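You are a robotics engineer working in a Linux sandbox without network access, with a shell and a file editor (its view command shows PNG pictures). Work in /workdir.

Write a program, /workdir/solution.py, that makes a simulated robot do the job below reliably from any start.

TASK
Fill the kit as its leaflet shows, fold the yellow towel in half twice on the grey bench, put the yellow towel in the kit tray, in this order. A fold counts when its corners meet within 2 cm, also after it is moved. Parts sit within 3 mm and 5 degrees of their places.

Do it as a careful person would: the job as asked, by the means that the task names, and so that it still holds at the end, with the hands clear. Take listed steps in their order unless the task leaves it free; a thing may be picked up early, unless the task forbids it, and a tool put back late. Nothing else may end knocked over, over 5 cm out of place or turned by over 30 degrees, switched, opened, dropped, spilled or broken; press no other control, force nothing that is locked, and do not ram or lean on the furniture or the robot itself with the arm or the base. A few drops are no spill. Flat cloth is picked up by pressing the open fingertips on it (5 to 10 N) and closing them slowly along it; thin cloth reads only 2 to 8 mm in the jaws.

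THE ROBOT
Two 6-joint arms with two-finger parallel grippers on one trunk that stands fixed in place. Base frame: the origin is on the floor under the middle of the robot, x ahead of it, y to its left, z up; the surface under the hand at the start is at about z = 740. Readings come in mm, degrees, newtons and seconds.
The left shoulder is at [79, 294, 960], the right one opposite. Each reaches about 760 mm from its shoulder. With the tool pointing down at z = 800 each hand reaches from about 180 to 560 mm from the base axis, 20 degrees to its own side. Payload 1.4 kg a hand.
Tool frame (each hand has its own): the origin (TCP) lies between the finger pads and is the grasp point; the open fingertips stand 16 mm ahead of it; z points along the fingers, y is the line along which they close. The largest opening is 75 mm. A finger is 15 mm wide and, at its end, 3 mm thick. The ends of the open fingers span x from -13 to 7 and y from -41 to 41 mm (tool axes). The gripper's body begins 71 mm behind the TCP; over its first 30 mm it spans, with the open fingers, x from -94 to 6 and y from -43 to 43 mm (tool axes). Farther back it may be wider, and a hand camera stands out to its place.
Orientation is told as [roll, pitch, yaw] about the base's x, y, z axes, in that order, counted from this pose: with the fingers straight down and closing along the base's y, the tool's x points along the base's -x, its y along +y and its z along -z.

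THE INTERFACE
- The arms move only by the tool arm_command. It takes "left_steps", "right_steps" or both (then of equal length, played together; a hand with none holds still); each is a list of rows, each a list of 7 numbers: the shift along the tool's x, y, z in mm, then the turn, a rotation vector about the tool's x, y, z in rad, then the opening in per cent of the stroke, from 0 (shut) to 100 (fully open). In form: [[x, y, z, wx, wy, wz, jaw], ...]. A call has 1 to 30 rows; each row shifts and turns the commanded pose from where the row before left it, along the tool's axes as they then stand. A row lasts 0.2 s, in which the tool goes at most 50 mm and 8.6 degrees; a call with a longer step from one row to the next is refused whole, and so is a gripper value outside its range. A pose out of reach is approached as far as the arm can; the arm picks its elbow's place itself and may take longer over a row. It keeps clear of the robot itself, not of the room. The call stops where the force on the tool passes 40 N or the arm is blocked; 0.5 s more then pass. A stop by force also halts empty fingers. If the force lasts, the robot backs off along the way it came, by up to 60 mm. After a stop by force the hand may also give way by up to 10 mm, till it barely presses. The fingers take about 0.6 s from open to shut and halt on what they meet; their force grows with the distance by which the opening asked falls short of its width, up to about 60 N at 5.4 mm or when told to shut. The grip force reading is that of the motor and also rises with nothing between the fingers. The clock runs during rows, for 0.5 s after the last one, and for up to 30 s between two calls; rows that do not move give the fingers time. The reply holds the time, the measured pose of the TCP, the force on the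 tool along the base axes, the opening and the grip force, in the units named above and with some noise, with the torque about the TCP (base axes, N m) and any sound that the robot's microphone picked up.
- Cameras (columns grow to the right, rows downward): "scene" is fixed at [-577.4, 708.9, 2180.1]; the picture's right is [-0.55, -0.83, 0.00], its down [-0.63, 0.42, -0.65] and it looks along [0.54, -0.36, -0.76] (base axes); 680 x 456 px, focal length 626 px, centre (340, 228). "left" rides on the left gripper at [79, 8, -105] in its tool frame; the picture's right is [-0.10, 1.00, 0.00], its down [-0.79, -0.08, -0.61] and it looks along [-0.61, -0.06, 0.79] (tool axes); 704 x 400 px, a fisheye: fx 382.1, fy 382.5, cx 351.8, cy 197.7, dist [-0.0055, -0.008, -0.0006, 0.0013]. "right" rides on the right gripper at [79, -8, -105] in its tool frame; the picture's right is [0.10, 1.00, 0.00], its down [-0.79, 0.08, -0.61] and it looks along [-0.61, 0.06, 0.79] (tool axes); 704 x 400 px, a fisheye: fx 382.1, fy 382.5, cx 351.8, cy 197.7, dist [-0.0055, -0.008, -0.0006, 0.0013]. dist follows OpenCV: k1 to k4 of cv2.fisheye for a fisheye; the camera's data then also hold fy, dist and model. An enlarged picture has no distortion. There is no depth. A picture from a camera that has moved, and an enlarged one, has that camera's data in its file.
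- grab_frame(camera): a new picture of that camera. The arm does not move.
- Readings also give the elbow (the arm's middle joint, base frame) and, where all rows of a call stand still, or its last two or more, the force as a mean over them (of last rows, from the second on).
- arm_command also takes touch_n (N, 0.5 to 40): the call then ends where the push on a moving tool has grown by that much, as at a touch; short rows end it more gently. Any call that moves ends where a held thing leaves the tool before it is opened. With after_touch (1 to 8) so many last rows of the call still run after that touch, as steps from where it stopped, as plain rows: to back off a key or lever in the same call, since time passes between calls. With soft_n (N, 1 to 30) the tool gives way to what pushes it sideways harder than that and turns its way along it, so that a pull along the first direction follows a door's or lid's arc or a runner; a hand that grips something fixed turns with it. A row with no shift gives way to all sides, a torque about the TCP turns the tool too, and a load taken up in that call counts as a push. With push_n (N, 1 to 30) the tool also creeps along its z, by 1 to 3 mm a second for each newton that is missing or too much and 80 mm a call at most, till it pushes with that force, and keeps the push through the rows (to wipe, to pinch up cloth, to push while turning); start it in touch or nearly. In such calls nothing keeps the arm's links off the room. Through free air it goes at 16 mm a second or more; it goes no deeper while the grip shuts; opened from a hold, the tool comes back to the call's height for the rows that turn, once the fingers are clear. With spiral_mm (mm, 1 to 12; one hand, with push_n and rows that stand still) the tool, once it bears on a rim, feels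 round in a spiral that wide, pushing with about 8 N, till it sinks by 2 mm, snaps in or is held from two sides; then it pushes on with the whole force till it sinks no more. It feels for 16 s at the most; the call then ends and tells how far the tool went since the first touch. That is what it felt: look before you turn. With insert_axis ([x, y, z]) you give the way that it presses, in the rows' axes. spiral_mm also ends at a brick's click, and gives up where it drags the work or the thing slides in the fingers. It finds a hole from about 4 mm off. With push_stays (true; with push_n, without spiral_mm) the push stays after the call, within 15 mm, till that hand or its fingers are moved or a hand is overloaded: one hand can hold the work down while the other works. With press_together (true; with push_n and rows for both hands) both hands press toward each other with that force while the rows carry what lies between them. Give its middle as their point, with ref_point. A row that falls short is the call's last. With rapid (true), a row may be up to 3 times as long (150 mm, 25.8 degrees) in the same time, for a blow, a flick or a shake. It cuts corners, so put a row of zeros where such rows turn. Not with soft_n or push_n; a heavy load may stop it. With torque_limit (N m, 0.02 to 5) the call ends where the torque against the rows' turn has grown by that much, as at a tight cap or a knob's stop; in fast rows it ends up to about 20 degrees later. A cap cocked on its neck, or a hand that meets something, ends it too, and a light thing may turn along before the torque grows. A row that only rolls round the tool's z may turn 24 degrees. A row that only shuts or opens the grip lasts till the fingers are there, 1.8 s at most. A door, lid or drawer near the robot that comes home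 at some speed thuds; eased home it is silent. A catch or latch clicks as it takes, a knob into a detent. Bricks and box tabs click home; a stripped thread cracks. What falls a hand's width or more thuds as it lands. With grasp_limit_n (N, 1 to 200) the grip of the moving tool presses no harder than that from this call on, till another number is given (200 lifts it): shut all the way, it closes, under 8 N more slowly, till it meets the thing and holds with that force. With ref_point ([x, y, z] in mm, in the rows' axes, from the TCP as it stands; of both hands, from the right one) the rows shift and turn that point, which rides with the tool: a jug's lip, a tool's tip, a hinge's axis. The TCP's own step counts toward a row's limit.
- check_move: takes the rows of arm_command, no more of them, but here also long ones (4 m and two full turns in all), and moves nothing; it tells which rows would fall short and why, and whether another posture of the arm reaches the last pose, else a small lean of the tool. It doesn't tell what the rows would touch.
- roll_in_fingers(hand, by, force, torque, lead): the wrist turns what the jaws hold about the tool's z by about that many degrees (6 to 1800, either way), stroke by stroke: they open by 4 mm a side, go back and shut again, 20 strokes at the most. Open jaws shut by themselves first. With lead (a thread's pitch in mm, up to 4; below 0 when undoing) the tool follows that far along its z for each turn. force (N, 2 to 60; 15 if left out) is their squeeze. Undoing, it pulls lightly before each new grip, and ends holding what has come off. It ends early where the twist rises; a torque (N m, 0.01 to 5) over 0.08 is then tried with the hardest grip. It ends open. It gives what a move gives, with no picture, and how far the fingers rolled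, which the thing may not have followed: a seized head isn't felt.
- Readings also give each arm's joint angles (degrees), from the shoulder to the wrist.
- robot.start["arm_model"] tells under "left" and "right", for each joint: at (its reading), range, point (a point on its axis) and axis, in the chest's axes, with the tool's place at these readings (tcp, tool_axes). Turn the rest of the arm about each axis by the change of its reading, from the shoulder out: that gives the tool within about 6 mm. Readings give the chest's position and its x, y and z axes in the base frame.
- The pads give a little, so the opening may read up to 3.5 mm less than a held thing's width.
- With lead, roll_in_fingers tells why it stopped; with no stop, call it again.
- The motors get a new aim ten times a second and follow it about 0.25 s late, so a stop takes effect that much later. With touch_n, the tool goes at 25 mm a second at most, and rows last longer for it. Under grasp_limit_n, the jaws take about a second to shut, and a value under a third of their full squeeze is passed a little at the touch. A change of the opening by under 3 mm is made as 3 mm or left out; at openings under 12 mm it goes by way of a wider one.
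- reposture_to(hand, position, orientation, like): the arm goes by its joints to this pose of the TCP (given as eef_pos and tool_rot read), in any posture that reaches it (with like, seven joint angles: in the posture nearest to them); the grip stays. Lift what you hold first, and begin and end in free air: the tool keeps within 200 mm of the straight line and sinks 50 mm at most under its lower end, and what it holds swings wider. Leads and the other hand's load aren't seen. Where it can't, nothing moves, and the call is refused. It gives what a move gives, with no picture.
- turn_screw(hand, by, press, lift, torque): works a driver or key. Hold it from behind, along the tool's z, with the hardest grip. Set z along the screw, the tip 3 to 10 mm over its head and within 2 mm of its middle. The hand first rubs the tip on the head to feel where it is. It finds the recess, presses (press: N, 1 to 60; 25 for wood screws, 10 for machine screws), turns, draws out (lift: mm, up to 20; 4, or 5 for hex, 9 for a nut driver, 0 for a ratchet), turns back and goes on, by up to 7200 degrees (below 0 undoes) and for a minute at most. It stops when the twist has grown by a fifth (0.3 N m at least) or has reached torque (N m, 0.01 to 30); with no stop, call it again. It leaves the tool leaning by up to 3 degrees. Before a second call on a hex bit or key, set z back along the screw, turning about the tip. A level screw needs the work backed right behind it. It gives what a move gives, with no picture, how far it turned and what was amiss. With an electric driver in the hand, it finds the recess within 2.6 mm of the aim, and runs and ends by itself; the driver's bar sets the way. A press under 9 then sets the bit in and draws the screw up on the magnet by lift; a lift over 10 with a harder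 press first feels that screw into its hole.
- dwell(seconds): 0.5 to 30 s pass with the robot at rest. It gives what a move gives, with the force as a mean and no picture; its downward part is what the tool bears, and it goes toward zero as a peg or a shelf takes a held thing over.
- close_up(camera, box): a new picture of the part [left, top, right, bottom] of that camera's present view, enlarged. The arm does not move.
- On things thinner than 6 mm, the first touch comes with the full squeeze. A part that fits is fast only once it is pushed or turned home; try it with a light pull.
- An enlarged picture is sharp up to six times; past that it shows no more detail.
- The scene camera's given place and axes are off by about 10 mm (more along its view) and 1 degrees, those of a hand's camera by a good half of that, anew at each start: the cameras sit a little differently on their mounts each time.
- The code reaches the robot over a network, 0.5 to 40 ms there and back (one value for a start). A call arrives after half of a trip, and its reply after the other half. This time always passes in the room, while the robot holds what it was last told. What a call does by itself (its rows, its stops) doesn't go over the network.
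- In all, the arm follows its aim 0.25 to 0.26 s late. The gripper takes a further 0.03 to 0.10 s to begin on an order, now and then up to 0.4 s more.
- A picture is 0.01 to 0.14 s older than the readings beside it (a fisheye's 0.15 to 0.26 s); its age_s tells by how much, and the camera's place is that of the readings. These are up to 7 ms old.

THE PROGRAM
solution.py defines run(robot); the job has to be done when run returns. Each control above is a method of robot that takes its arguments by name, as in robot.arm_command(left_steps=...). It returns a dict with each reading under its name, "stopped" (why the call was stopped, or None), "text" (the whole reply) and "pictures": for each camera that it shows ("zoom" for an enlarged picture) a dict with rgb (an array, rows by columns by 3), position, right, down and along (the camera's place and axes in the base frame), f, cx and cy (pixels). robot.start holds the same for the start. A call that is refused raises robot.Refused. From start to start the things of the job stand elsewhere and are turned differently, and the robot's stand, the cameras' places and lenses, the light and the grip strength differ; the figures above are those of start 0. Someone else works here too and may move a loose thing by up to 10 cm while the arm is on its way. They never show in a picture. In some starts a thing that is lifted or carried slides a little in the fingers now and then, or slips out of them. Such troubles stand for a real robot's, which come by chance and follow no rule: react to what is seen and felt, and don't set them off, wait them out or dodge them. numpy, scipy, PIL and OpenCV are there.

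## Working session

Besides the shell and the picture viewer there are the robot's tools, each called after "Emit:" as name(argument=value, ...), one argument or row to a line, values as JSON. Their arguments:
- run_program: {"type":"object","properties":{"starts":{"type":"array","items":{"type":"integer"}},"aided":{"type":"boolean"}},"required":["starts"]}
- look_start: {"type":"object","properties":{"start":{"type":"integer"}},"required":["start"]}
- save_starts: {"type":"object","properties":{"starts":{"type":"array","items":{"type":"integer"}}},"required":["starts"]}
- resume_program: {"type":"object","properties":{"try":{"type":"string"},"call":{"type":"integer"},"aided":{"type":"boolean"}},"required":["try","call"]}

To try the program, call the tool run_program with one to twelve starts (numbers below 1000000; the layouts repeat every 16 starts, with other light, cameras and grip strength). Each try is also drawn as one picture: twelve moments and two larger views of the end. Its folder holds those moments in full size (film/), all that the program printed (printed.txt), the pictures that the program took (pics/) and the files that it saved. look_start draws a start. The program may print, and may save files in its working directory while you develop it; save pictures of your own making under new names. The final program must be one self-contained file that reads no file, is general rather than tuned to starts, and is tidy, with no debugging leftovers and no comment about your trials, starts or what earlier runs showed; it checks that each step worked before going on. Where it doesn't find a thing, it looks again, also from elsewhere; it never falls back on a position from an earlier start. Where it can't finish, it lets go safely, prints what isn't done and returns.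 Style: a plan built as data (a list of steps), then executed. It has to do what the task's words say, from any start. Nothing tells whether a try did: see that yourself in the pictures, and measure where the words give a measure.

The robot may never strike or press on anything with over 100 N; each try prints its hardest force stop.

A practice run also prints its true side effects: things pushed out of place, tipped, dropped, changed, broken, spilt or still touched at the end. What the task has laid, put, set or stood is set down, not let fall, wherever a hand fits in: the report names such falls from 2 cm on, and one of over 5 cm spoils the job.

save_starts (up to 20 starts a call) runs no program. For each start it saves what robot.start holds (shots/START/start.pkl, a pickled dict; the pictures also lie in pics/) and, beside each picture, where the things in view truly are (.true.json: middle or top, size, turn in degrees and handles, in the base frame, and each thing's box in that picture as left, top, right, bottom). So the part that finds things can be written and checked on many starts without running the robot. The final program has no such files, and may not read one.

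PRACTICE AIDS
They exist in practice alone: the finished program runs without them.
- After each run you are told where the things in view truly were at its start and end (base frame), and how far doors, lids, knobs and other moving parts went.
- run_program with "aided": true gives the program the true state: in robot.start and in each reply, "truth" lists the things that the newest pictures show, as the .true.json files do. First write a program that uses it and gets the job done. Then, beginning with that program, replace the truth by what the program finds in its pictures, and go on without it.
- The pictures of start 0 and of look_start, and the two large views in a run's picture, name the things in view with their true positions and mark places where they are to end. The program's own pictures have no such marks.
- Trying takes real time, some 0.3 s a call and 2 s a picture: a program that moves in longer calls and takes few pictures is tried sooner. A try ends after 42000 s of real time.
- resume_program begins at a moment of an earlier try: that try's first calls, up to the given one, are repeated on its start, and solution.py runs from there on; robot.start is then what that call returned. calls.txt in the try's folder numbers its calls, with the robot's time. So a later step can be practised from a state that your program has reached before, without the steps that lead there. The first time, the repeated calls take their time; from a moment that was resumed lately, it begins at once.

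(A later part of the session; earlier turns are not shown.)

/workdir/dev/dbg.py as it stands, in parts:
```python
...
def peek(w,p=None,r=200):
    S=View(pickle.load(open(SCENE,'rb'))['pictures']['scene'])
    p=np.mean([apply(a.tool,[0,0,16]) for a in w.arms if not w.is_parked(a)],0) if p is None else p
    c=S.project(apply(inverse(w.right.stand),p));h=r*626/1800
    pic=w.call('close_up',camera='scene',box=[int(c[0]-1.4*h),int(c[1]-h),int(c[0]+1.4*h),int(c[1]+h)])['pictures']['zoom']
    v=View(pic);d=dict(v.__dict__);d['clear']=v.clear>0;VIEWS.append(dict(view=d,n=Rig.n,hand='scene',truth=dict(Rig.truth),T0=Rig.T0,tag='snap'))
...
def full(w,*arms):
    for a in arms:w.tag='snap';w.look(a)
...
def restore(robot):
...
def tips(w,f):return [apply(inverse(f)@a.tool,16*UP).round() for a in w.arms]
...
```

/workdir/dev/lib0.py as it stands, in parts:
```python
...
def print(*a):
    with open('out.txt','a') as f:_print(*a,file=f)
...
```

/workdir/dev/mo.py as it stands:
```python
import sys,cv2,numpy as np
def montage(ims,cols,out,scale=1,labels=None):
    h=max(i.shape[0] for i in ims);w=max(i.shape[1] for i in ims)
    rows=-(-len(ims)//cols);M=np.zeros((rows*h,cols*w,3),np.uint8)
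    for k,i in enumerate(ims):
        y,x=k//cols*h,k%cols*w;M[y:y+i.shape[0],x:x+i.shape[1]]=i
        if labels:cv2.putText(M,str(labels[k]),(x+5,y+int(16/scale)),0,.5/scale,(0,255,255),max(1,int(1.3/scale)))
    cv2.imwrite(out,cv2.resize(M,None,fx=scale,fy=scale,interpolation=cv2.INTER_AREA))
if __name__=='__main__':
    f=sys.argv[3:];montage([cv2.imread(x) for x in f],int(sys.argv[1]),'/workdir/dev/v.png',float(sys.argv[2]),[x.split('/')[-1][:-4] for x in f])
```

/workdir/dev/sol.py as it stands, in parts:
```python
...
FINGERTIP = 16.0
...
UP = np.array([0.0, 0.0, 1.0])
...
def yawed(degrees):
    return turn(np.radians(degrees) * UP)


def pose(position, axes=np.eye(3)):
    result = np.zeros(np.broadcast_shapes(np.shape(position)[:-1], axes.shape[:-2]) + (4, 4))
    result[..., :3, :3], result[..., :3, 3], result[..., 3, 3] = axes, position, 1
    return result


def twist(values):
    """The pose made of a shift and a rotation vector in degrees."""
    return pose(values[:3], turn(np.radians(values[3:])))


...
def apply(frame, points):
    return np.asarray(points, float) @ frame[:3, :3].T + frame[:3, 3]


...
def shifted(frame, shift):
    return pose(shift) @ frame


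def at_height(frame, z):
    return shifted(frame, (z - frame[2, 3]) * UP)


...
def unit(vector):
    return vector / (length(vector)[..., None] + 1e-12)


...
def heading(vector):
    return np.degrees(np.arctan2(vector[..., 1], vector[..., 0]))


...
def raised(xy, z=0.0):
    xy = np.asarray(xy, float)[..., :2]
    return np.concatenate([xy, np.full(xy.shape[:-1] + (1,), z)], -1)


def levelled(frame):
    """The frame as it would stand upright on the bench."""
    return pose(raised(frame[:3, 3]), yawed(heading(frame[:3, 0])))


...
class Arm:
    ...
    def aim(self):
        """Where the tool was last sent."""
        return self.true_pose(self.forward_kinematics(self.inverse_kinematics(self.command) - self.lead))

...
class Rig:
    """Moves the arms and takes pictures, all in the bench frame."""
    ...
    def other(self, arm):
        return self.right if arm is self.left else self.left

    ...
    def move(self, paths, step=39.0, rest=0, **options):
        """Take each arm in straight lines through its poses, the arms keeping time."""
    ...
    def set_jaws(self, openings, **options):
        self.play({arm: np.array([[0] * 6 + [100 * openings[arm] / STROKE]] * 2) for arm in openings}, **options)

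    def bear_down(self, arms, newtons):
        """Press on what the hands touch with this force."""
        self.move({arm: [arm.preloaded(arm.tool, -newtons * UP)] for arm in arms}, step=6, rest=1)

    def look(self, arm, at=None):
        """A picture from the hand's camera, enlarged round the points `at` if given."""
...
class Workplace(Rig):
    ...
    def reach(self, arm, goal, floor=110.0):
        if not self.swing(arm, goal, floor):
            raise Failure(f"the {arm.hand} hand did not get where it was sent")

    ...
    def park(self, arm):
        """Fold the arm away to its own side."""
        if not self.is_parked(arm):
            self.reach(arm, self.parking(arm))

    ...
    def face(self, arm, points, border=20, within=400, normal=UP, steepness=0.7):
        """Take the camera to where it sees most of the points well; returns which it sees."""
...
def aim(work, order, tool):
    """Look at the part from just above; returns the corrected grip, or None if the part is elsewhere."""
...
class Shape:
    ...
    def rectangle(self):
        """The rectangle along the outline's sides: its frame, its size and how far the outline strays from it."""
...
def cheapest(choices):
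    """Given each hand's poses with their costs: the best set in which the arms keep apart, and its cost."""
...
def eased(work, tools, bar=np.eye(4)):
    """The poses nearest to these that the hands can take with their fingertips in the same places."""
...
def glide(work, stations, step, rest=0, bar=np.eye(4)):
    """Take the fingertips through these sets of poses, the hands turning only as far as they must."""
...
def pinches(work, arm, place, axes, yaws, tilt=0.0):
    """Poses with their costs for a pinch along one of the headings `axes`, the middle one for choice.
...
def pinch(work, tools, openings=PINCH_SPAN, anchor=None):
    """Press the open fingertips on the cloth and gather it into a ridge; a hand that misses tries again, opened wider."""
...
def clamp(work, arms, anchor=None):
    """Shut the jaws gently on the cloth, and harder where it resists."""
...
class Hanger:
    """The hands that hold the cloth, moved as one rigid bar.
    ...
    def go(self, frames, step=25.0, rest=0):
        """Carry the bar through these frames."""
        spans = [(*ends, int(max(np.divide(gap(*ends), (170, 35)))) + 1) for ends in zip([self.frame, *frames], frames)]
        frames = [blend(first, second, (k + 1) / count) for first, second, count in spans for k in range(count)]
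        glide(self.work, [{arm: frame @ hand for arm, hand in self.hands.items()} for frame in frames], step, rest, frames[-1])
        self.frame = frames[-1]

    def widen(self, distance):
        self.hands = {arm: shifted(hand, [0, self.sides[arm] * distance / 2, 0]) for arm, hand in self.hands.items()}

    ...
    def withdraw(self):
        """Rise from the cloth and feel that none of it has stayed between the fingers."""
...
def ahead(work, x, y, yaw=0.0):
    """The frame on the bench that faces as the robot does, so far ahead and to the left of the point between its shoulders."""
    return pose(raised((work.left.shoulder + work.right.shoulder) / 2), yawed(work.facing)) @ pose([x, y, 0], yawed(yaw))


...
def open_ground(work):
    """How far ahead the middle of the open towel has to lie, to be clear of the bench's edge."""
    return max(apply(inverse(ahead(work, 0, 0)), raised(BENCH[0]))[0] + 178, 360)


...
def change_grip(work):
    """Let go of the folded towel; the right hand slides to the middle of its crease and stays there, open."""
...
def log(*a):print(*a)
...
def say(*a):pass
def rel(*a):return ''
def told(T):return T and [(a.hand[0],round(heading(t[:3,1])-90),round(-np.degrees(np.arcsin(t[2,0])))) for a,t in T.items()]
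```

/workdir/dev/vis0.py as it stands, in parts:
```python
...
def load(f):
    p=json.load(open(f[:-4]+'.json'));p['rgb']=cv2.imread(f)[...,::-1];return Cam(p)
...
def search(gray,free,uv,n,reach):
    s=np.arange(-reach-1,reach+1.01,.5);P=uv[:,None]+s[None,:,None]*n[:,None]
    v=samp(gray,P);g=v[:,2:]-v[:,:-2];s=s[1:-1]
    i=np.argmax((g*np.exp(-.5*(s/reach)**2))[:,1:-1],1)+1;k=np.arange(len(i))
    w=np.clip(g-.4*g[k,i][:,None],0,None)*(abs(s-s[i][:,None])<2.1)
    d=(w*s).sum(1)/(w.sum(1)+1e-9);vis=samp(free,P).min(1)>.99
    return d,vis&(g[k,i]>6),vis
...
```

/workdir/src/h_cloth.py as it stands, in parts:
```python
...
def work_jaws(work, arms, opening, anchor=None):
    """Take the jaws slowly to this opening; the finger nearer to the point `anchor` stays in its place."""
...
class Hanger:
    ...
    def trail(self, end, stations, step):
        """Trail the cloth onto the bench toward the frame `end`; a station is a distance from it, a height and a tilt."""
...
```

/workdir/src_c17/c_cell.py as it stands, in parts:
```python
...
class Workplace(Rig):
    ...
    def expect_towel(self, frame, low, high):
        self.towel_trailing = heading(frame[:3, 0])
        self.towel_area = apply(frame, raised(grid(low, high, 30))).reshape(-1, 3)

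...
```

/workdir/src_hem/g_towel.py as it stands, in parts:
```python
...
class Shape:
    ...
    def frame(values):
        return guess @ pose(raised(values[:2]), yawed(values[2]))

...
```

```bash
cd /workdir && cat runs/141_start12/out.txt | cut -c1-200; cat dev/vs.py; cat dev/m5.py; python3 - <<'E'
import json,glob
f=sorted(glob.glob('/workdir/shots/0/**/*.true.json',recursive=True))[0]
for t in json.load(open(f)):
    if 'towel' in str(t):print(t)
E
```

```text
277: F2 71 ['l', -48, 36, 'r', -48, -18]
283: STOP stopped in row 9 left hand: the held thing left the tool; the commanded pose is now the measured one
284: pinch 'l', 3.2
285: tent [-67. -1. 64.] [[44,-155,8],[42,-154,6],[46,150,1],[47,146,6]]
289: pinch 'r', 4.2
289: ridge 4.2 [[-67., -1., 64.], [48., -1., 8.]] [[55,-137,5],[44,-147,7],[49,142,1],[54,131,5]]
292: hung 3.2/17.7N z146 4.2/11.7N z147 [172,124,1] [[15,-4,2],[9,-22,15],[33,10,26]] SPREAD 43
293: laid 3.4/18.4N z11 4.2/12.3N z11 [109,17,1] [[8,35,0],[17,42,1],[3,20,8]] SPREAD 45
295: CP next 15 fold_again t 648.9 151
295: real time 151
from sol import *
from mo import montage
import sys,os,re
R=sorted(os.listdir('../runs'));a=sys.argv[1];ims=[];lab=[]
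for r in (R[-int(a):] if a.isdigit() else [x for x in R if re.search(a,x)]):
  G=[]
  for v in views(r):
    if v['tag']!='towel':continue
    G.append(v)
    if 'shape' not in v:continue
    P=v['shape'];c=(P.max(0)+P.min(0))/2;h=max(np.ptp(P,axis=0).max()/2+25,110);k=2*h/400
    cells=raised(c+h-k*np.stack(np.mgrid[:400,:400],-1));im=np.zeros((400,400,3),np.uint8)
    for g in G[::-1]:
      col,seen=g['view'].colours(cells);im[seen]=col[seen][:,::-1]
    px=lambda p:tuple(((c+h-p[:2])/k)[::-1].round().astype(int).tolist())
    for p in P[::2]:cv2.circle(im,px(p),0,(255,0,0),-1)
    if 'yellow towel' in v['truth']:
      T=v['T0']
      for i,p in enumerate(apply(T,v['truth']['yellow towel']['own_corners'])):cv2.circle(im,px(p),4,(255,0,255),1);cv2.putText(im,str(i),px(p),0,.5,(0,0,0),1)
    for l in open(f'../runs/{r}/out.txt'):
      if l.startswith(f"{v['n']}: pair"):
        q=np.array(l.split('[')[1].split(']')[0].split(),float).reshape(2,2);cv2.line(im,px(q[0]),px(q[1]),(0,160,0),3)
    if os.environ.get('MIN') and cv2.contourArea(np.float32(P))/325**2<float(os.environ['MIN']):G=[];continue
    if os.environ.get('MAX') and cv2.contourArea(np.float32(P))/325**2>float(os.environ['MAX']):G=[];continue
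    ims.append(im);lab.append(f"s{r[9:]} {v['n']} x{len(G)} {c.round()}");G=[]
s=eval('slice(%s)'%sys.argv[4]) if len(sys.argv)>4 else slice(None)
montage(ims[s],min(len(ims[s]),int(sys.argv[2])),'v.png',float(sys.argv[3]),lab[s])
@guarded
def run(robot):
    work,k=restore(robot);Rig.k=k
    (left, right), (frame, (width, depth), _) = work.arms, work.towel.rectangle()
    crease, yaw = frame @ pose([-width / 2, 0, 0]), heading(frame[:3, 0])
    tools, cost = cheapest({left: pinches(work, left, apply(crease, [16, 0, 0]), yaw + 90, yaw),
                            right: pinches(work, right, apply(crease, [width - 28, 0, 8]), yaw + 90, yaw)})
    log(told(tools))
    pinch(work, {left: tools[left]},56)
    p=apply(crease,[[width-20,y,z] for y in(-130,130) for z in (-10,70)])
    work.face(right,p,within=420,normal=unit(crease[:3,0]+.6*UP),steepness=.3)
    for z in (4,20,35,50,80,110,50,20,4):
        work.move({left:[shifted(tools[left],z*UP)]},step=8,rest=1)
        log(z,rel(frame));work.tag='snap';work.look(right,p)
```

```bash
cd /workdir && cat > dev/u2.py <<'E'
import sys,re,os,numpy as np
for r in sorted(os.listdir('/workdir/runs')):
    if not re.search(sys.argv[1],r):continue
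    out=[];on=False
    for l in open(f'/workdir/runs/{r}/out.txt'):
        m=re.search(r'(\[\[[-\d,\[\]]+\]\])\s*$',l)
        if ' F1 ' in l:on=True;out.append('|')
        elif on and m and re.search('hung|laid|shape|turned',l):
            c=np.array(eval(m[1]));D=np.linalg.norm(c[:,None]-c,axis=2)
            p=min(([D[0,1],D[2,3]],[D[0,3],D[1,2]]),key=sum);out.append(f'{l.split()[1][0]}{p[0]:.0f}/{p[1]:.0f}')
            if 'shape' in l:on=False
    print(r,*out)
E
python3 dev/u2.py '^13[4679]'; cat dev/vt.py
```

```text
134_start0 | h10/28 l7/32 s7/33
134_start1 | h39/26 l10/15 s10/15 | h42/28 l55/14 s54/14
134_start10 | h16/6 l3/4 s4/6
134_start11 | h41/113 l10/30 s9/21
134_start12 | h12/22 l28/6 s29/6 | h23/22 l18/28 s17/28
134_start13 | h5/9 l3/4 s3/4
134_start14 | h37/21 l9/19 s8/18 | h20/19 l6/13 s6/13
134_start15 | h9/16 l3/8 s3/8 | h19/17 l22/14 s22/14
134_start3 | h84/21 l62/10 s62/9
134_start4 | h24/79 l7/69 s7/68 | h39/33 l46/32 s46/33
134_start6 | h38/22 l12/7 s12/7
134_start7 | h27/25 l11/24 s11/23
136_start0 | h20/12 l11/4 s11/4
136_start1 | h32/19 l12/10 s11/10
136_start10 | h4/22 l7/1 s7/1
136_start11 | h35/23 l9/13 s9/13 | h34/10 l19/3 s19/3
136_start12
136_start13
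136_start14
136_start15 | h43/73 l30/7 s30/4
136_start3 | h18/35 l9/28 s9/27
136_start4
136_start6 | h28/7 l7/4 s8/3
136_start7 | h21/15 l5/4 s5/4
137_start0 | h14/19 l4/22 s4/22
137_start1 | h16/30 l10/23 s10/24
137_start10 | h27/19 l13/10 s13/10
137_start11 | h36/29 l47/11 s45/10
137_start12 | h31/7 l11/8 s11/8 | h33/12 l23/7 s23/7
137_start13 | h25/25 l26/30 s26/30
137_start14 | h10/3 l5/5 s5/5
137_start15 | h12/26 l3/27 s3/27
137_start3
137_start4 | h27/21 l11/3 s11/3
137_start6 | h14/10 l5/9 s5/9
137_start7
139_start12 | h25/17 l5/6 t5/7 s5/7
import sys,os
exec(open('/workdir/dev/sol.py').read())
from mo import montage
runs=sorted(os.listdir('/workdir/runs'))
R=runs[-int(sys.argv[1]):] if sys.argv[1].isdigit() and len(sys.argv[1])<3 else [r for r in runs if re.search(sys.argv[1],r)]
ims=[];lab=[]
for r in R:
    for l in views(r):
        if l['tag'] in sys.argv[2].split(','):
            im=l['view'].rgb[...,::-1];k=min(704/im.shape[1],400/im.shape[0]);im=cv2.resize(im,None,fx=k,fy=k,interpolation=cv2.INTER_AREA)[:400,:704];o=np.zeros((400,704,3),np.uint8);o[:im.shape[0],:im.shape[1]]=im;ims.append(o);lab.append(f"{r[:3]}s{r[9:]} {l['n']}")
s=eval('slice(%s)'%sys.argv[5]) if len(sys.argv)>5 else slice(None)
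montage(ims[s],min(len(ims[s]),int(sys.argv[3])),'v.png',float(sys.argv[4]),lab[s])
```

```bash
cd /workdir && cat > dev/m5.py <<'E'
P=dict(lift=76,jaw=44,inset=20,z=17,lopen=44)
def bar(h,w):
    f=pose(raised(apply(w.right.tool,16*UP)),levelled(h.frame)[:3,:3]);return f'z{apply(w.right.tool,16*UP)[2]:.0f} '+rel(f)
@guarded
def run(robot):
    work,k=restore(robot);Rig.k=k
    (left, right), (frame, (width, depth), _) = work.arms, work.towel.rectangle()
    crease, yaw = frame @ pose([-width / 2, 0, 0]), heading(frame[:3, 0])
    tools, cost = cheapest({left: pinches(work, left, apply(crease, [16, 0, 0]), yaw + 90, yaw),
                            right: pinches(work, right, apply(crease, [width - P['inset'], 0, P['z']]), yaw + 90, yaw)})
    log(told(tools))
    pinch(work, {left: tools[left]},P['lopen'])
    work.move({left: [shifted(tools[left], P['lift'] * UP)]}, step=8)
    log('tent', tips(work, frame)[0], rel(frame))
    right.jaw = P['jaw']
    high, *low = ({right: shifted(tools[right], z * UP + x * crease[:3, 0])} for x, z in ((70, 85), (20, 50), (0, 0)))
    work.reach(right, eased(work, high)[right], 120)
    glide(work, low, 12, 1)
    full(work, right)
    clamp(work, [right])
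    log('ridge', right.width, tips(work, frame), rel(frame))
    full(work, right)
    h = Hanger(work, work.arms, yaw + 90)
    h.widen(3)
    end,hang,run,clearance,tilt=ahead(work, open_ground(work) / 2 + 110, -85, 42), depth / 2 - 26, 225, 14, 45
    h.go([at_height(h.frame, z) for z in (60, hang + clearance + 12)], 15,1);log('up',bar(h,work))
    stations = [(run, hang + clearance, 0), (run - 25, hang + clearance / 2 - 6, 0), (hang + 5, hang - 22, 0.1),
                (0.75 * hang, 0.67 * hang, 0.3), (0.55 * hang, 0.42 * hang, 0.55), (42, 26, 0.9), (0, 9, 1)]
    for i,(x,z,t) in enumerate(stations):
        h.go([end@twist([x,0,z,0,-t*tilt,0])],15,1);log(round(x),bar(h,work))
        if i in (0,2,3,4,6):peek(work,r=130)
    work.set_jaws({arm: 18 for arm in work.arms})
    h.go([end @ twist([-35, 0, 35, 0, -40, 0])], 12)
    h.withdraw();log(rel(end));work.park(left)
    p=apply(end,[[x,-70,z] for x in(-30,165) for z in (-15,45)])
    work.face(right,p,within=360,normal=unit(-end[:3,1]+.6*UP),steepness=.3);work.tag='snap';work.look(right,p)
    p=apply(end,[[x,y,0] for x in(-30,165) for y in (-100,100)])
    work.face(right,p,within=500,steepness=.75);work.tag='snap';work.look(right,p)
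E
./mk.sh dev/m5.py
```

```text
(no output)
```

Emit:
resume_program(
  try="139_start12",
  call=277,
  aided=true,
)

```text
start 12: the program ran to its end; ended at 679 s after 35 calls; force stops 0; side effects: none; picture: runs/142_start12/film.png
truly, at the start (base frame, mm): red plum stamp middle [544.0, -384.0, 760.0], turned -145.0 degrees; blue wave stamp middle [236.0, -366.0, 760.0], turned -152.0 degrees; green pine stamp middle [437.0, -390.0, 760.0], turned 10.0 degrees; purple iris stamp middle [486.0, -334.0, 760.0], turned -20.0 degrees; red ink jar middle [313.0, -261.0, 760.0], turned 162.0 degrees; blue ink jar middle [334.0, -370.0, 760.0], turned -70.0 degrees; green ink jar middle [480.0, -277.0, 760.0], turned 2.0 degrees; yellow towel middle [368.0, 324.0, 759.0], its own corners [[394.0, 341.0, 741.0], [380.0, 239.0, 746.0], [397.0, 271.0, 793.0], [275.0, 432.0, 741.0]], 26% lying open; grey bench top [535.0, 80.0, 740.0], turned 90.0 degrees; kit tray top [449.0, -105.0, 745.0], turned 90.0 degrees; kit tray middle [395.0, -105.0, 753.0], turned -90.0 degrees
truly, at the end (base frame, mm): red plum stamp middle [267.0, -319.0, 765.0], turned -91.0 degrees; blue wave stamp middle [266.0, -371.0, 765.0], turned -91.0 degrees; green pine stamp middle [265.0, -423.0, 765.0], turned -91.0 degrees; purple iris stamp middle [264.0, -476.0, 765.0], turned -91.0 degrees; red ink jar middle [318.0, -334.0, 765.0], turned 56.0 degrees; blue ink jar middle [317.0, -398.0, 765.0], turned -41.0 degrees; green ink jar middle [316.0, -463.0, 765.0], turned -75.0 degrees; yellow towel middle [403.0, -57.0, 746.0], its own corners [[498.0, -87.0, 741.0], [506.0, -70.0, 741.0], [515.0, -69.0, 741.0], [509.0, -75.0, 748.0]], 27% lying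 open; grey bench top [535.0, 80.0, 740.0], turned 90.0 degrees; kit tray top [456.0, -400.0, 745.0], turned 89.0 degrees
```

```bash
cd /workdir && cat runs/$(ls runs|tail -1)/out.txt | cut -c1-160; cd dev; python3 vt.py 1 snap 3 0.75
```

```text
277: ['l', -48, 36, 'r', -48, -15]
283: pinch 'l', 3.7
284: tent [-62. 0. 81.] [[38,-148,7],[37,-146,5],[42,141,1],[43,137,6]]
288: pinch 'r', 4.9
288: ridge 4.9 [[-62., -0., 80.], [58., -1., 15.]] [[44,-136,7],[42,-135,5],[45,132,1],[47,128,6]]
290: up z165 [[-13,-28,41],[0,-19,36],[8,-23,38],[28,-34,63]]
291: 225 z153 [[-6,-24,25],[5,-14,21],[35,-16,28],[50,-15,45]]
293: 200 z141 [[-10,-25,15],[0,-13,9],[41,-16,18],[58,-12,35]]
294: 147 z117 [[36,-17,2],[43,-16,1],[56,-22,1],[50,-27,14]]
296: 107 z92 [[52,-32,1],[74,-19,1],[84,-26,1],[73,-29,9]]
298: 78 z58 [[80,-32,1],[101,-20,1],[110,-27,1],[99,-30,9]]
300: 42 z25 [[103,-33,1],[119,-24,1],[126,-32,1],[115,-34,8]]
301: 0 z12 [[105,-32,1],[120,-25,1],[126,-31,1],[117,-31,8]]
306: free 0.0/39.4N z110 0.0/39.5N z110 [103,18,1] [[8,17,0],[17,18,0],[11,12,7]] SPREAD 25
306: [[109,-96,1],[127,-88,1],[134,-94,1],[125,-94,8]]
312: real time 186
```

View /workdir/dev/v.png

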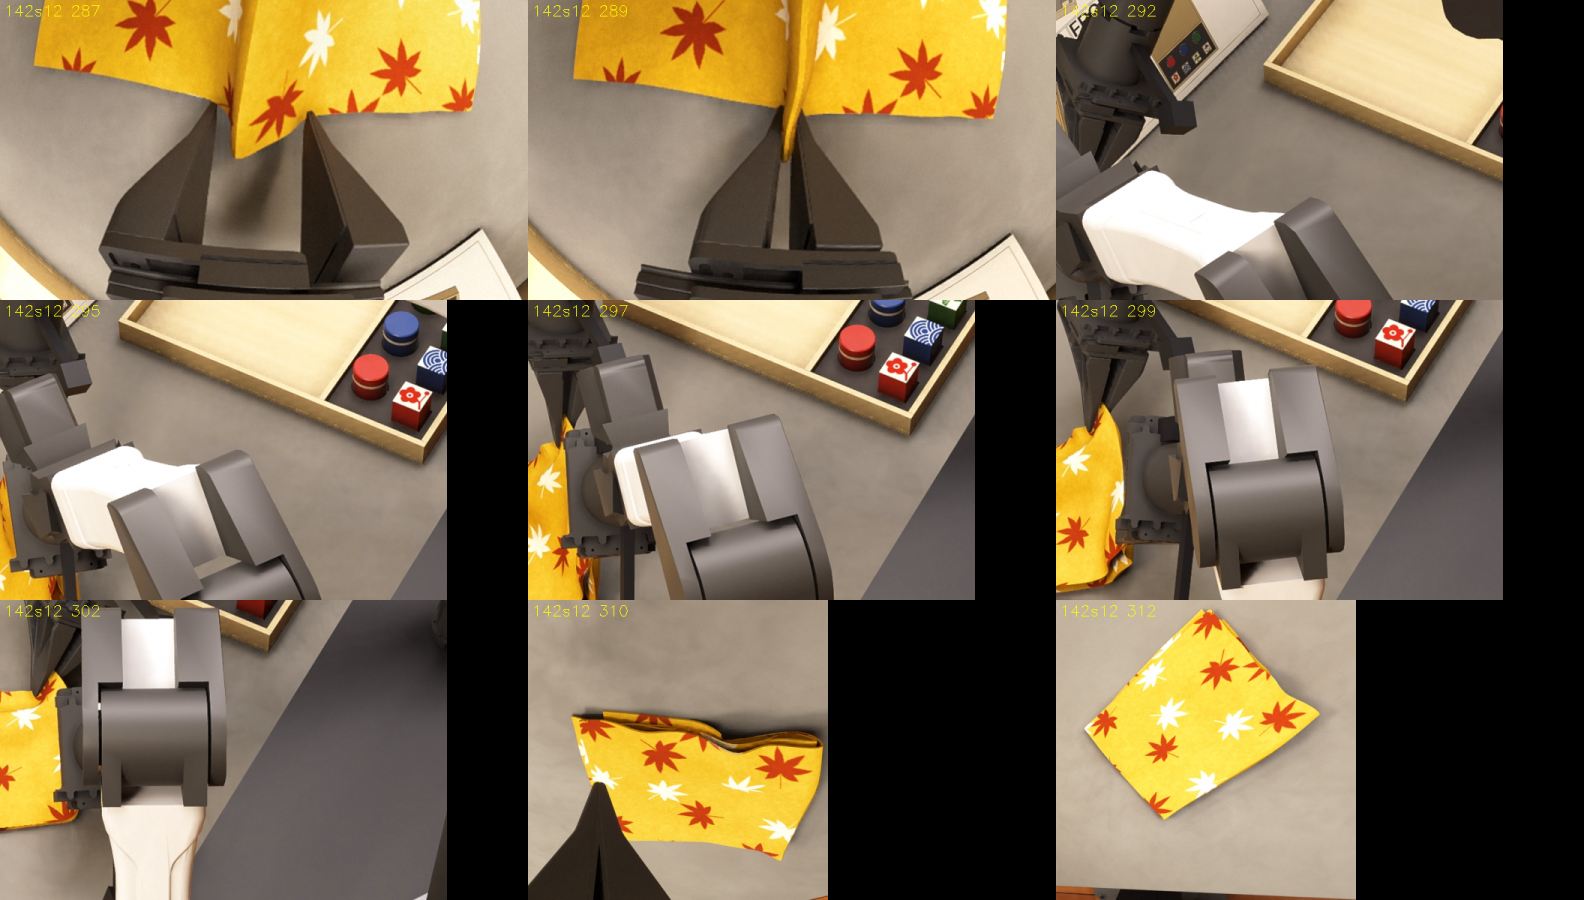

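```bash
cd /workdir && python3 - <<'E'
s=open('dev/m5.py').read()
a=s.index("    for i,(x,z,t) in enumerate(stations)")
s=s[:a].replace("    full(work, right)\n","")+'''    h.go([end@twist([x,0,z,0,-t*tilt,0]) for x,z,t in stations],15,1);log('laid',bar(h,work),told({a:a.tool for a in work.arms}))
    way,side=end[:3,0],end[:3,1]
    work.set_jaws({left:18})
    glide(work,[{left:shifted(left.aim,x*way+y*side+z*UP),right:right.aim} for x,y,z in ((-30,5,26),(-30,40,80))],12,0,end)
    work.set_jaws({left:0});log('left off',bar(h,work))
    place=raised(apply(right.tool,16*UP))+92*way+4*side
    tools,cost=cheapest({left:pinches(work,left,place,yaw+90+np.arange(-60,61,10),yaw),right:(right.aim[None],np.zeros(1))});log(cost,told(tools))
    glide(work,[{left:shifted(tools[left],z*UP),right:right.aim} for z in (70,)],25,0,end)
    work.move({left:[shifted(tools[left],z*UP) for z in (20,6)]},8,1);work.bear_down([left],4);log('pressed',tips(work,end),bar(h,work))
    for i in range(5):
        glide(work,[{right:shifted(right.aim,-14*way)}],5,1,end);log('pull',tips(work,end),bar(h,work),right.width)
        if i in(0,2,4):full(work,left)
    work.move({left:[shifted(left.aim,70*UP)]},12);log('off',bar(h,work))
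    p=apply(end,[[x,y,0] for x in(-90,125) for y in (-100,100)])
    work.face(left,p,within=500,steepness=.7);work.tag='snap';work.look(left,p)
    full(work,right)
'''
open('dev/m5.py','w').write(s)
E
./mk.sh dev/m5.py
```

```text
(no output)
```

Emit:
resume_program(
  try="139_start12",
  call=277,
  aided=true,
)

```text
start 12: the program ran to its end; ended at 666 s after 31 calls; force stops 0; side effects: kit towel is still touched; picture: runs/143_start12/film.png
truly, at the start (base frame, mm): red plum stamp middle [544.0, -384.0, 760.0], turned -145.0 degrees; blue wave stamp middle [236.0, -366.0, 760.0], turned -152.0 degrees; green pine stamp middle [437.0, -390.0, 760.0], turned 10.0 degrees; purple iris stamp middle [486.0, -334.0, 760.0], turned -20.0 degrees; red ink jar middle [313.0, -261.0, 760.0], turned 162.0 degrees; blue ink jar middle [334.0, -370.0, 760.0], turned -70.0 degrees; green ink jar middle [480.0, -277.0, 760.0], turned 2.0 degrees; yellow towel middle [368.0, 324.0, 759.0], its own corners [[394.0, 341.0, 741.0], [380.0, 239.0, 746.0], [397.0, 271.0, 793.0], [275.0, 432.0, 741.0]], 26% lying open; grey bench top [535.0, 80.0, 740.0], turned 90.0 degrees; kit tray top [449.0, -105.0, 745.0], turned 90.0 degrees; kit tray middle [395.0, -105.0, 753.0], turned -90.0 degrees
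truly, at the end (base frame, mm): red plum stamp middle [267.0, -319.0, 765.0], turned -91.0 degrees; blue wave stamp middle [266.0, -371.0, 765.0], turned -91.0 degrees; green pine stamp middle [265.0, -423.0, 765.0], turned -91.0 degrees; purple iris stamp middle [264.0, -476.0, 765.0], turned -91.0 degrees; red ink jar middle [318.0, -334.0, 765.0], turned 56.0 degrees; blue ink jar middle [317.0, -398.0, 765.0], turned -41.0 degrees; green ink jar middle [316.0, -463.0, 765.0], turned -75.0 degrees; yellow towel middle [359.0, -87.0, 748.0], its own corners [[453.0, -110.0, 741.0], [460.0, -99.0, 741.0], [467.0, -100.0, 741.0], [460.0, -106.0, 749.0]], 25% lying open; grey bench top [535.0, 80.0, 740.0], turned 90.0 degrees; kit tray top [456.0, -400.0, 745.0], turned 89.0 degrees; kit tray middle [402.0, -399.0, 753.0], turned -91.0 degrees; kit leaflet middle [728.0, -167.0, 873.0], turned -96.0 degrees
```

```bash
cd /workdir && cat runs/$(ls runs|tail -1)/out.txt | sed 's/\.\([] ,]\)/\1/g; s/, /,/g'| cut -c1-160; cd dev; python3 vt.py 1 snap 3 0.65
```

```text
277: ['l',-48,36,'r',-48,-15]
283: pinch 'l',4.1
284: tent [-62 0 80] [[40,-146,8],[38,-145,5],[41,145,1],[42,141,6]]
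287: pinch 'r',4.9
287: ridge 4.9 [[-62,0,80],[58,-1,15]] [[45,-135,8],[43,-134,6],[48,130,1],[47,127,5]]
288: up z165 [[-25,-33,48],[-4,-12,34],[46,-19,45],[59,-12,57]]
290: laid z14 [[114,-23,1],[127,-19,1],[131,-26,2],[121,-24,8]] ['l',-48,35,'r',-47,-11]
293: left off z14 [[114,-23,1],[127,-18,1],[130,-25,2],[121,-24,9]]
293: 18.94 ['l',-48,18,'r',-48,-12]
296: pressed [[93,-61,6],[5,-64,14]] z14 [[114,-23,1],[127,-18,1],[130,-25,2],[121,-24,10]]
297: pull [[91,-61,6],[-2,-68,16]] z16 [[118,-19,1],[131,-15,1],[135,-22,2],[125,-20,10]] 4.8
299: pull [[84,-61,6],[-14,-71,15]] z15 [[119,-16,1],[133,-13,1],[137,-20,2],[127,-18,10]] 4.8
300: pull [[81,-61,6],[-20,-72,17]] z17 [[122,-14,1],[135,-11,1],[139,-17,2],[129,-17,10]] 4.9
302: pull [[79,-61,7],[-33,-72,17]] z17 [[122,-13,1],[135,-12,1],[139,-17,2],[129,-16,13]] 4.9
303: pull [[75,-61,6],[-45,-74,17]] z17 [[123,-13,1],[136,-10,1],[140,-16,2],[131,-16,10]] 4.9
305: off z16 [[118,-18,1],[130,-14,1],[135,-20,1],[126,-20,9]]
308: real time 229
```

View /workdir/dev/v.png

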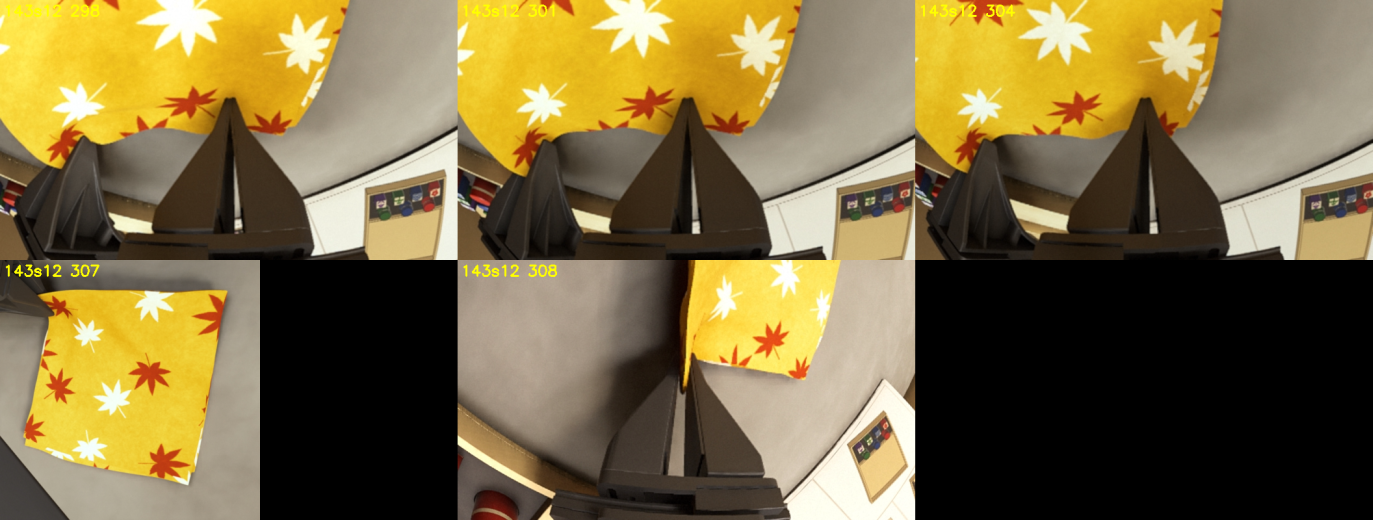

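```bash
cd /workdir && grep -h -B1 -A32 "Raise the folded towel's crease" src_mid/i*.py | cut -c1-160; ls src_c15 | head -3; grep -h -A22 "^def change_grip\|^def take_crease" src_c15/i*.py | cut -c1-160; grep -E "slid|alone|turned|out |laid" runs/139_start12/out.txt | tail -5 | cut -c1-150; for r in 136_start6 136_start7 136_start11 136_start1; do grep -E "SPREAD" runs/$r/out.txt | tail -9 | awk '{printf "%s:%s ",$2,$NF}'; echo; done
```

```text
a_base.py
b_tray.py
c_cell.py
263: laid 2.4/12.3N z7 2.4/12.0N z7 [[36,-76,7],[34,-72,4],[148,242,1],[148,238,5]]
264: turned 2.4/12.1N z8 2.4/11.7N z9 [[-63,-47,7],[-62,-43,4],[185,183,1],[183,179,6]]
295: laid 3.6/10.5N z11 5.4/29.6N z19 [103,42,1] [[1,14,0],[9,-23,0],[-16,0,10]] SPREAD 38
299: slid 3.6/10.7N z10 32.3/0.1N z16 [79,27,1] [[5,12,0],[2,-25,0],[-15,-23,6]] SPREAD 41
302: alone 0.0/18.3N z120 32.3/0.0N z16 [78,28,1] [[6,12,0],[2,-25,0],[-15,-23,6]] SPREAD 41
laid:14 free:14 shape:14 taken:11 alone:11 turned:11 out:11 shape:11 shape:12 
laid:11 free:11 shape:11 taken:11 alone:11 turned:11 out:12 shape:12 shape:10 
laid:16 free:15 shape:15 taken:16 alone:16 turned:16 out:60 shape:60 shape:60 
hung:54 laid:18 free:19 shape:19 taken:21 alone:20 shape:21 taken:20 alone:21 
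```

```bash
cd /workdir && grep -h -B1 -A30 "Raise the folded towel's crease" runs/136_start7/solution.py | cut -c1-160;  for r in runs/13[3-7]*; do grep -E "SPREAD" $r/out.txt | grep -v hung| tail -9 | awk -v r=${r#runs/} '{s=s sprintf("%s:%s ",substr($2,1,3),$NF)} END{if(s~/tak|sli/)print r,s}'; done
```

```text
def take_crease(work):
    """Raise the folded towel's crease with the left hand, so that the right can take all layers by their faces."""
    (left, right), (frame, size, _) = work.arms, work.towel.rectangle()
    crease, axis, inward = frame @ pose([-size[0] / 2, 0, 0]), heading(frame[:3, 0]), frame[:3, 0]
    tools, cost = cheapest({left: pinches(work, left, apply(crease, [42, 50, 45]), axis, (axis - 90, axis + 90), 2),
                            right: pinches(work, right, apply(crease, [42, -2, 33]), axis, axis - 90, 50)})
    log('crease', cost, [(a.hand, round(heading(-t[:3, 0])), round(-t[2, 0] * 57)) for a, t in tools.items()])
    if cost >= IMPOSSIBLE:
        raise Failure("the folded towel cannot be reached")
    bite = {left: shifted(tools[left], -22 * inward - 45 * UP)}
    pinch(work, bite, 64, frame[:3, 3])
    work.move({left: [tools[left]]}, step=8)
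    right.jaw = 56
    work.reach(right, shifted(tools[right], 50 * UP - 70 * inward), 80)
    work.move({right: [shifted(tools[right], 3 * UP - 45 * inward)]}, step=10, rest=1)
    work.move({right: [shifted(tools[right], 2 * UP)]}, step=8, rest=1)
    work_jaws(work, [right], 0)
    say(work, 'taken')
    work.set_jaws({left: 30})
    work.move({left: [shifted(left.tool, 60 * UP), work.outward(left, shifted(left.tool, 90 * UP), 100)]}, step=15)
    work.park(left)
    say(work, 'alone')
    full(work, right)
    if not holds(right):
        raise Failure("the fingers did not catch the folded towel")
    return Hanger(work, [right], axis)


class Hanger:
    """The hands that hold the cloth, moved as one rigid bar.

    The bar's frame lies midway between the fingertips, with y along the bar; the cloth trails along x.
134_start0 lai:33 fre:29 sha:29 tak:30 alo:31 tur:37 out:44 sha:44 sha:44 
134_start10 lai:27 fre:26 sha:26 tak:25 alo:25 tur:26 out:44 sha:44 sha:44 
134_start6 lai:20 fre:20 sha:20 tak:45 alo:40 sha:36 tak:27 alo:26 sha:28 
136_start0 lai:37 fre:37 sha:37 tak:38 alo:39 tur:40 out:63 sha:63 
136_start1 lai:18 fre:19 sha:19 tak:21 alo:20 sha:21 tak:20 alo:21 
136_start11 lai:16 fre:15 sha:15 tak:16 alo:16 tur:16 out:60 sha:60 sha:60 
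136_start15 lai:31 fre:32 sha:32 tak:30 alo:30 tur:30 out:30 sha:30 sha:30 
136_start6 lai:14 fre:14 sha:14 tak:11 alo:11 tur:11 out:11 sha:11 sha:12 
136_start7 lai:11 fre:11 sha:11 tak:11 alo:11 tur:11 out:12 sha:12 sha:10 
137_start1 lai:26 sli:24 alo:24 sha:24 sha:24 
137_start10 lai:37 sli:37 alo:37 sha:37 tur:38 out:38 sha:38 sha:39 
137_start11 lai:46 sli:47 alo:46 sha:46 tur:47 out:49 sha:49 sha:46 
137_start12 lai:64 sli:64 alo:64 sha:64 
137_start13 lai:64 sli:67 alo:67 sha:67 
137_start14 lai:32 sli:28 alo:28 sha:28 tur:22 out:18 sha:18 sha:18 
137_start15 lai:32 sli:32 alo:32 sha:32 tur:31 out:30 sha:30 sha:31 
137_start4 lai:26 sli:30 alo:30 sha:30 tur:31 out:27 sha:27 sha:27 
137_start6 lai:46 sli:47 alo:46 sha:46 sha:46 
```

```bash
cd /workdir && ./ed <<'EOF'
F('h').sub("        stations = [(run, hang + clearance, 0), (run - 25","        self.trail(end, np.array(stations) * [1, 1, tilt]","""        stations = [(run, hang + clearance, 0), (run - 20, hang - 3, 0), (run - 75, hang - 27, 0.2), (20, 18, 1), (0, 9, 1)]
""")
i=F('i')
i.rep("apply(crease, [16, 0, 0]), yaw + 90, yaw),","apply(crease, [16, 3, 0]), yaw + 90, yaw),")
i.rep("[width - 28, 0, 10]","[width - 22, 3, 17]")
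i.rep("pinch(work, {left: tools[left]}, 50)","pinch(work, {left: tools[left]}, 44)")
i.rep("62 * UP","76 * UP")
i.rep("right.jaw = 52","right.jaw = 46")
i.rep("depth / 2 - 30, 225, 14, 45)","depth / 2 - 32, 225, 10, 48)")
i.sub("def change_grip","def check_fold",'''def change_grip(work):
    """Let go of the folded towel; the right hand slides to the middle of its crease and stays there, open."""
    (left, right), bar = work.arms, pose(np.zeros(3), yawed(work.towel_trailing))
    start, end = (apply(arm.tool, FINGERTIP * UP) for arm in (right, left))

    def shift(arm, *shifts):
        return [{work.other(arm): work.other(arm).aim, arm: shifted(arm.aim, apply(bar, shift))} for shift in shifts]

    work.move({left: [shifted(left.aim, (20 - end[2]) * UP)], right: [shifted(right.aim, (5 - start[2]) * UP)]}, step=6)
    work_jaws(work, [right], 34, start - 100 * UP)
    say(work, 'open')
    full(work, right)
    glide(work, shift(right, [-3, (end - start) @ bar[:3, 1] + 10 - work.towel_size[1] / 2, 0]), 5, 1, bar)
    say(work, 'slid')
    log(told({a: a.tool for a in work.arms}))
    full(work, right)
    work.set_jaws({left: 20})
    glide(work, shift(left, [-22, 22, 14], [-25, 50, 60], [0, 70, 110]), 12, 0, bar)
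    work.set_jaws({left: 0})
    work.expect_towel(shifted(bar, raised(start + end) / 2), [20, -95], [165, 95])
    say(work, 'alone')
    full(work, right)


''')
EOF
sed -n '/def expect_towel/,/^$/p' src/c_cell.py; grep -n -A4 "def double" src/h_cloth.py | head -3; sed -n '/def double/,/^def smooth/p' src/h_cloth.py | tail -7; ./go.sh 'fails=1,last=20'
```

```text
    def expect_towel(self, frame, low, high):
        self.towel_trailing = heading(frame[:3, 0])
        self.towel_area = apply(frame, raised(grid(low, high, 30))).reshape(-1, 3)

240:    def double(self, end, hang, run, clearance, tilt):
241-        """Lift cloth by its middle till its halves hang together, and draw it down flat over the distance `run`.
242-
        """
        self.go([at_height(self.frame, z) for z in (60, hang + clearance + 12)], 15)
        stations = [(run, hang + clearance, 0), (run - 20, hang - 3, 0), (run - 75, hang - 27, 0.2), (20, 18, 1), (0, 9, 1)]
        self.trail(end, np.array(stations) * [1, 1, tilt], 15)


def smooth(work, tips, slack, middle):
```

Emit:
resume_program(
  try="139_start12",
  call=277,
  aided=true,
)

```text
start 12: the program ran to its end; ended at 754 s after 59 calls; force stops 0; side effects: none; picture: runs/144_start12/film.png
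truly, at the start (base frame, mm): red plum stamp middle [544.0, -384.0, 760.0], turned -145.0 degrees; blue wave stamp middle [236.0, -366.0, 760.0], turned -152.0 degrees; green pine stamp middle [437.0, -390.0, 760.0], turned 10.0 degrees; purple iris stamp middle [486.0, -334.0, 760.0], turned -20.0 degrees; red ink jar middle [313.0, -261.0, 760.0], turned 162.0 degrees; blue ink jar middle [334.0, -370.0, 760.0], turned -70.0 degrees; green ink jar middle [480.0, -277.0, 760.0], turned 2.0 degrees; yellow towel middle [368.0, 324.0, 759.0], its own corners [[394.0, 341.0, 741.0], [380.0, 239.0, 746.0], [397.0, 271.0, 793.0], [275.0, 432.0, 741.0]], 26% lying open; grey bench top [535.0, 80.0, 740.0], turned 90.0 degrees; kit tray top [449.0, -105.0, 745.0], turned 90.0 degrees; kit tray middle [395.0, -105.0, 753.0], turned -90.0 degrees
truly, at the end (base frame, mm): red plum stamp middle [267.0, -319.0, 765.0], turned -91.0 degrees; blue wave stamp middle [266.0, -371.0, 765.0], turned -91.0 degrees; green pine stamp middle [265.0, -423.0, 765.0], turned -91.0 degrees; purple iris stamp middle [264.0, -476.0, 765.0], turned -91.0 degrees; red ink jar middle [318.0, -334.0, 765.0], turned 56.0 degrees; blue ink jar middle [317.0, -398.0, 765.0], turned -41.0 degrees; green ink jar middle [316.0, -463.0, 765.0], turned -75.0 degrees; yellow towel middle [440.0, -408.0, 750.0], its own corners [[532.0, -361.0, 746.0], [529.0, -351.0, 746.0], [528.0, -340.0, 746.0], [527.0, -353.0, 753.0]], 27% lying open; grey bench top [535.0, 80.0, 740.0], turned 90.0 degrees; kit tray top [456.0, -400.0, 745.0], turned 89.0 degrees; kit leaflet middle [728.0, -167.0, 873.0], turned -96.0 degrees; kit tray middle [402.0, -399.0, 753.0], turned -91.0 degrees
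```

```bash
cd /workdir && cat > l1.sh <<'E'
#!/bin/bash
cd /workdir; cat runs/$(ls runs|tail -1)/out.txt | grep -v -E "${1:-zzzz}" | sed 's/\.\([] ,]\)/\1/g; s/, /,/g'| cut -c1-${2:-150}
E
chmod +x l1.sh; ./l1.sh; cd dev; python3 vt.py 1 snap,close,slant 4 0.55
```

```text
277: F2 69 ['l',-48,39,'r',-48,-12]
283: pinch 'l',3.9
284: tent [-61 3 81] [[38,-144,8],[37,-142,6],[41,145,1],[42,141,6]]
288: pinch 'r',4.8
288: ridge 4.8 [[-61,3,81],[56,2,15]] [[43,-132,8],[41,-131,6],[44,130,1],[47,122,5]]
291: hung 4.1/11.5N z145 4.8/10.5N z141 [[173,97,14],[175,105,14],[199,149,13],[207,162,32]]
292: laid 4.1/11.0N z10 4.8/10.4N z15 [108,20,1] [[8,17,0],[-1,10,1],[-1,9,6]] SPREAD 19
293: CP next 15 fold_again t 645.6 140
295: open 3.9/10.4N z19 34.3/0.0N z15 [108,21,1] [[9,18,0],[-3,7,1],[1,12,6]] SPREAD 20
297: slid 3.7/10.2N z19 34.3/0.0N z14 [90,13,1] [[15,20,0],[0,9,1],[7,16,6]] SPREAD 25
297: ['l',-48,38,'r',-47,-7]
301: alone 0.0/36.9N z128 34.3/0.0N z14 [89,13,1] [[15,20,0],[0,9,1],[7,16,6]] SPREAD 25
303: CP next 16 change_grip t 660.7 194
305: shape 0.12 [130 139] 31 [-139 156] 8 [-142,11,4,-163] [89,13,1] [[15,20,0],[0,9,1],[7,16,6]] SPREAD 25
310: CP next 17 check_stack t 679.6 254
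313: pinch 'r',10.4
314: wad 4.8
315: middle [48.8 23.4]
316: turned 0.0/36.6N z204 4.9/31.8N z35 [119,17,1] [[-7,6,0],[-11,20,0],[-7,6,7]] SPREAD 23
319: out 0.0/36.9N z204 19.6/0.1N z88 [138,-256,6] [[-4,9,0],[-5,20,0],[-6,7,7]] SPREAD 21
320: CP next 18 stow_towel t 712.4 363
322: shape 0.27 [40 -306] 77 [176 162] 7 [8,8,11,6] [138,-256,6] [[-4,9,0],[-5,20,0],[-6,7,7]] SPREAD 21
329: CP next 19 pat_towel t 734.7 388
331: shape 0.27 [42 -305] 78 [176 162] 7 [7,8,10,6] [137,-256,6] [[-3,10,0],[-4,21,0],[-5,8,7]] SPREAD 21
336: CP next 20 check_tray t 753.5 403
336: real time 403
```

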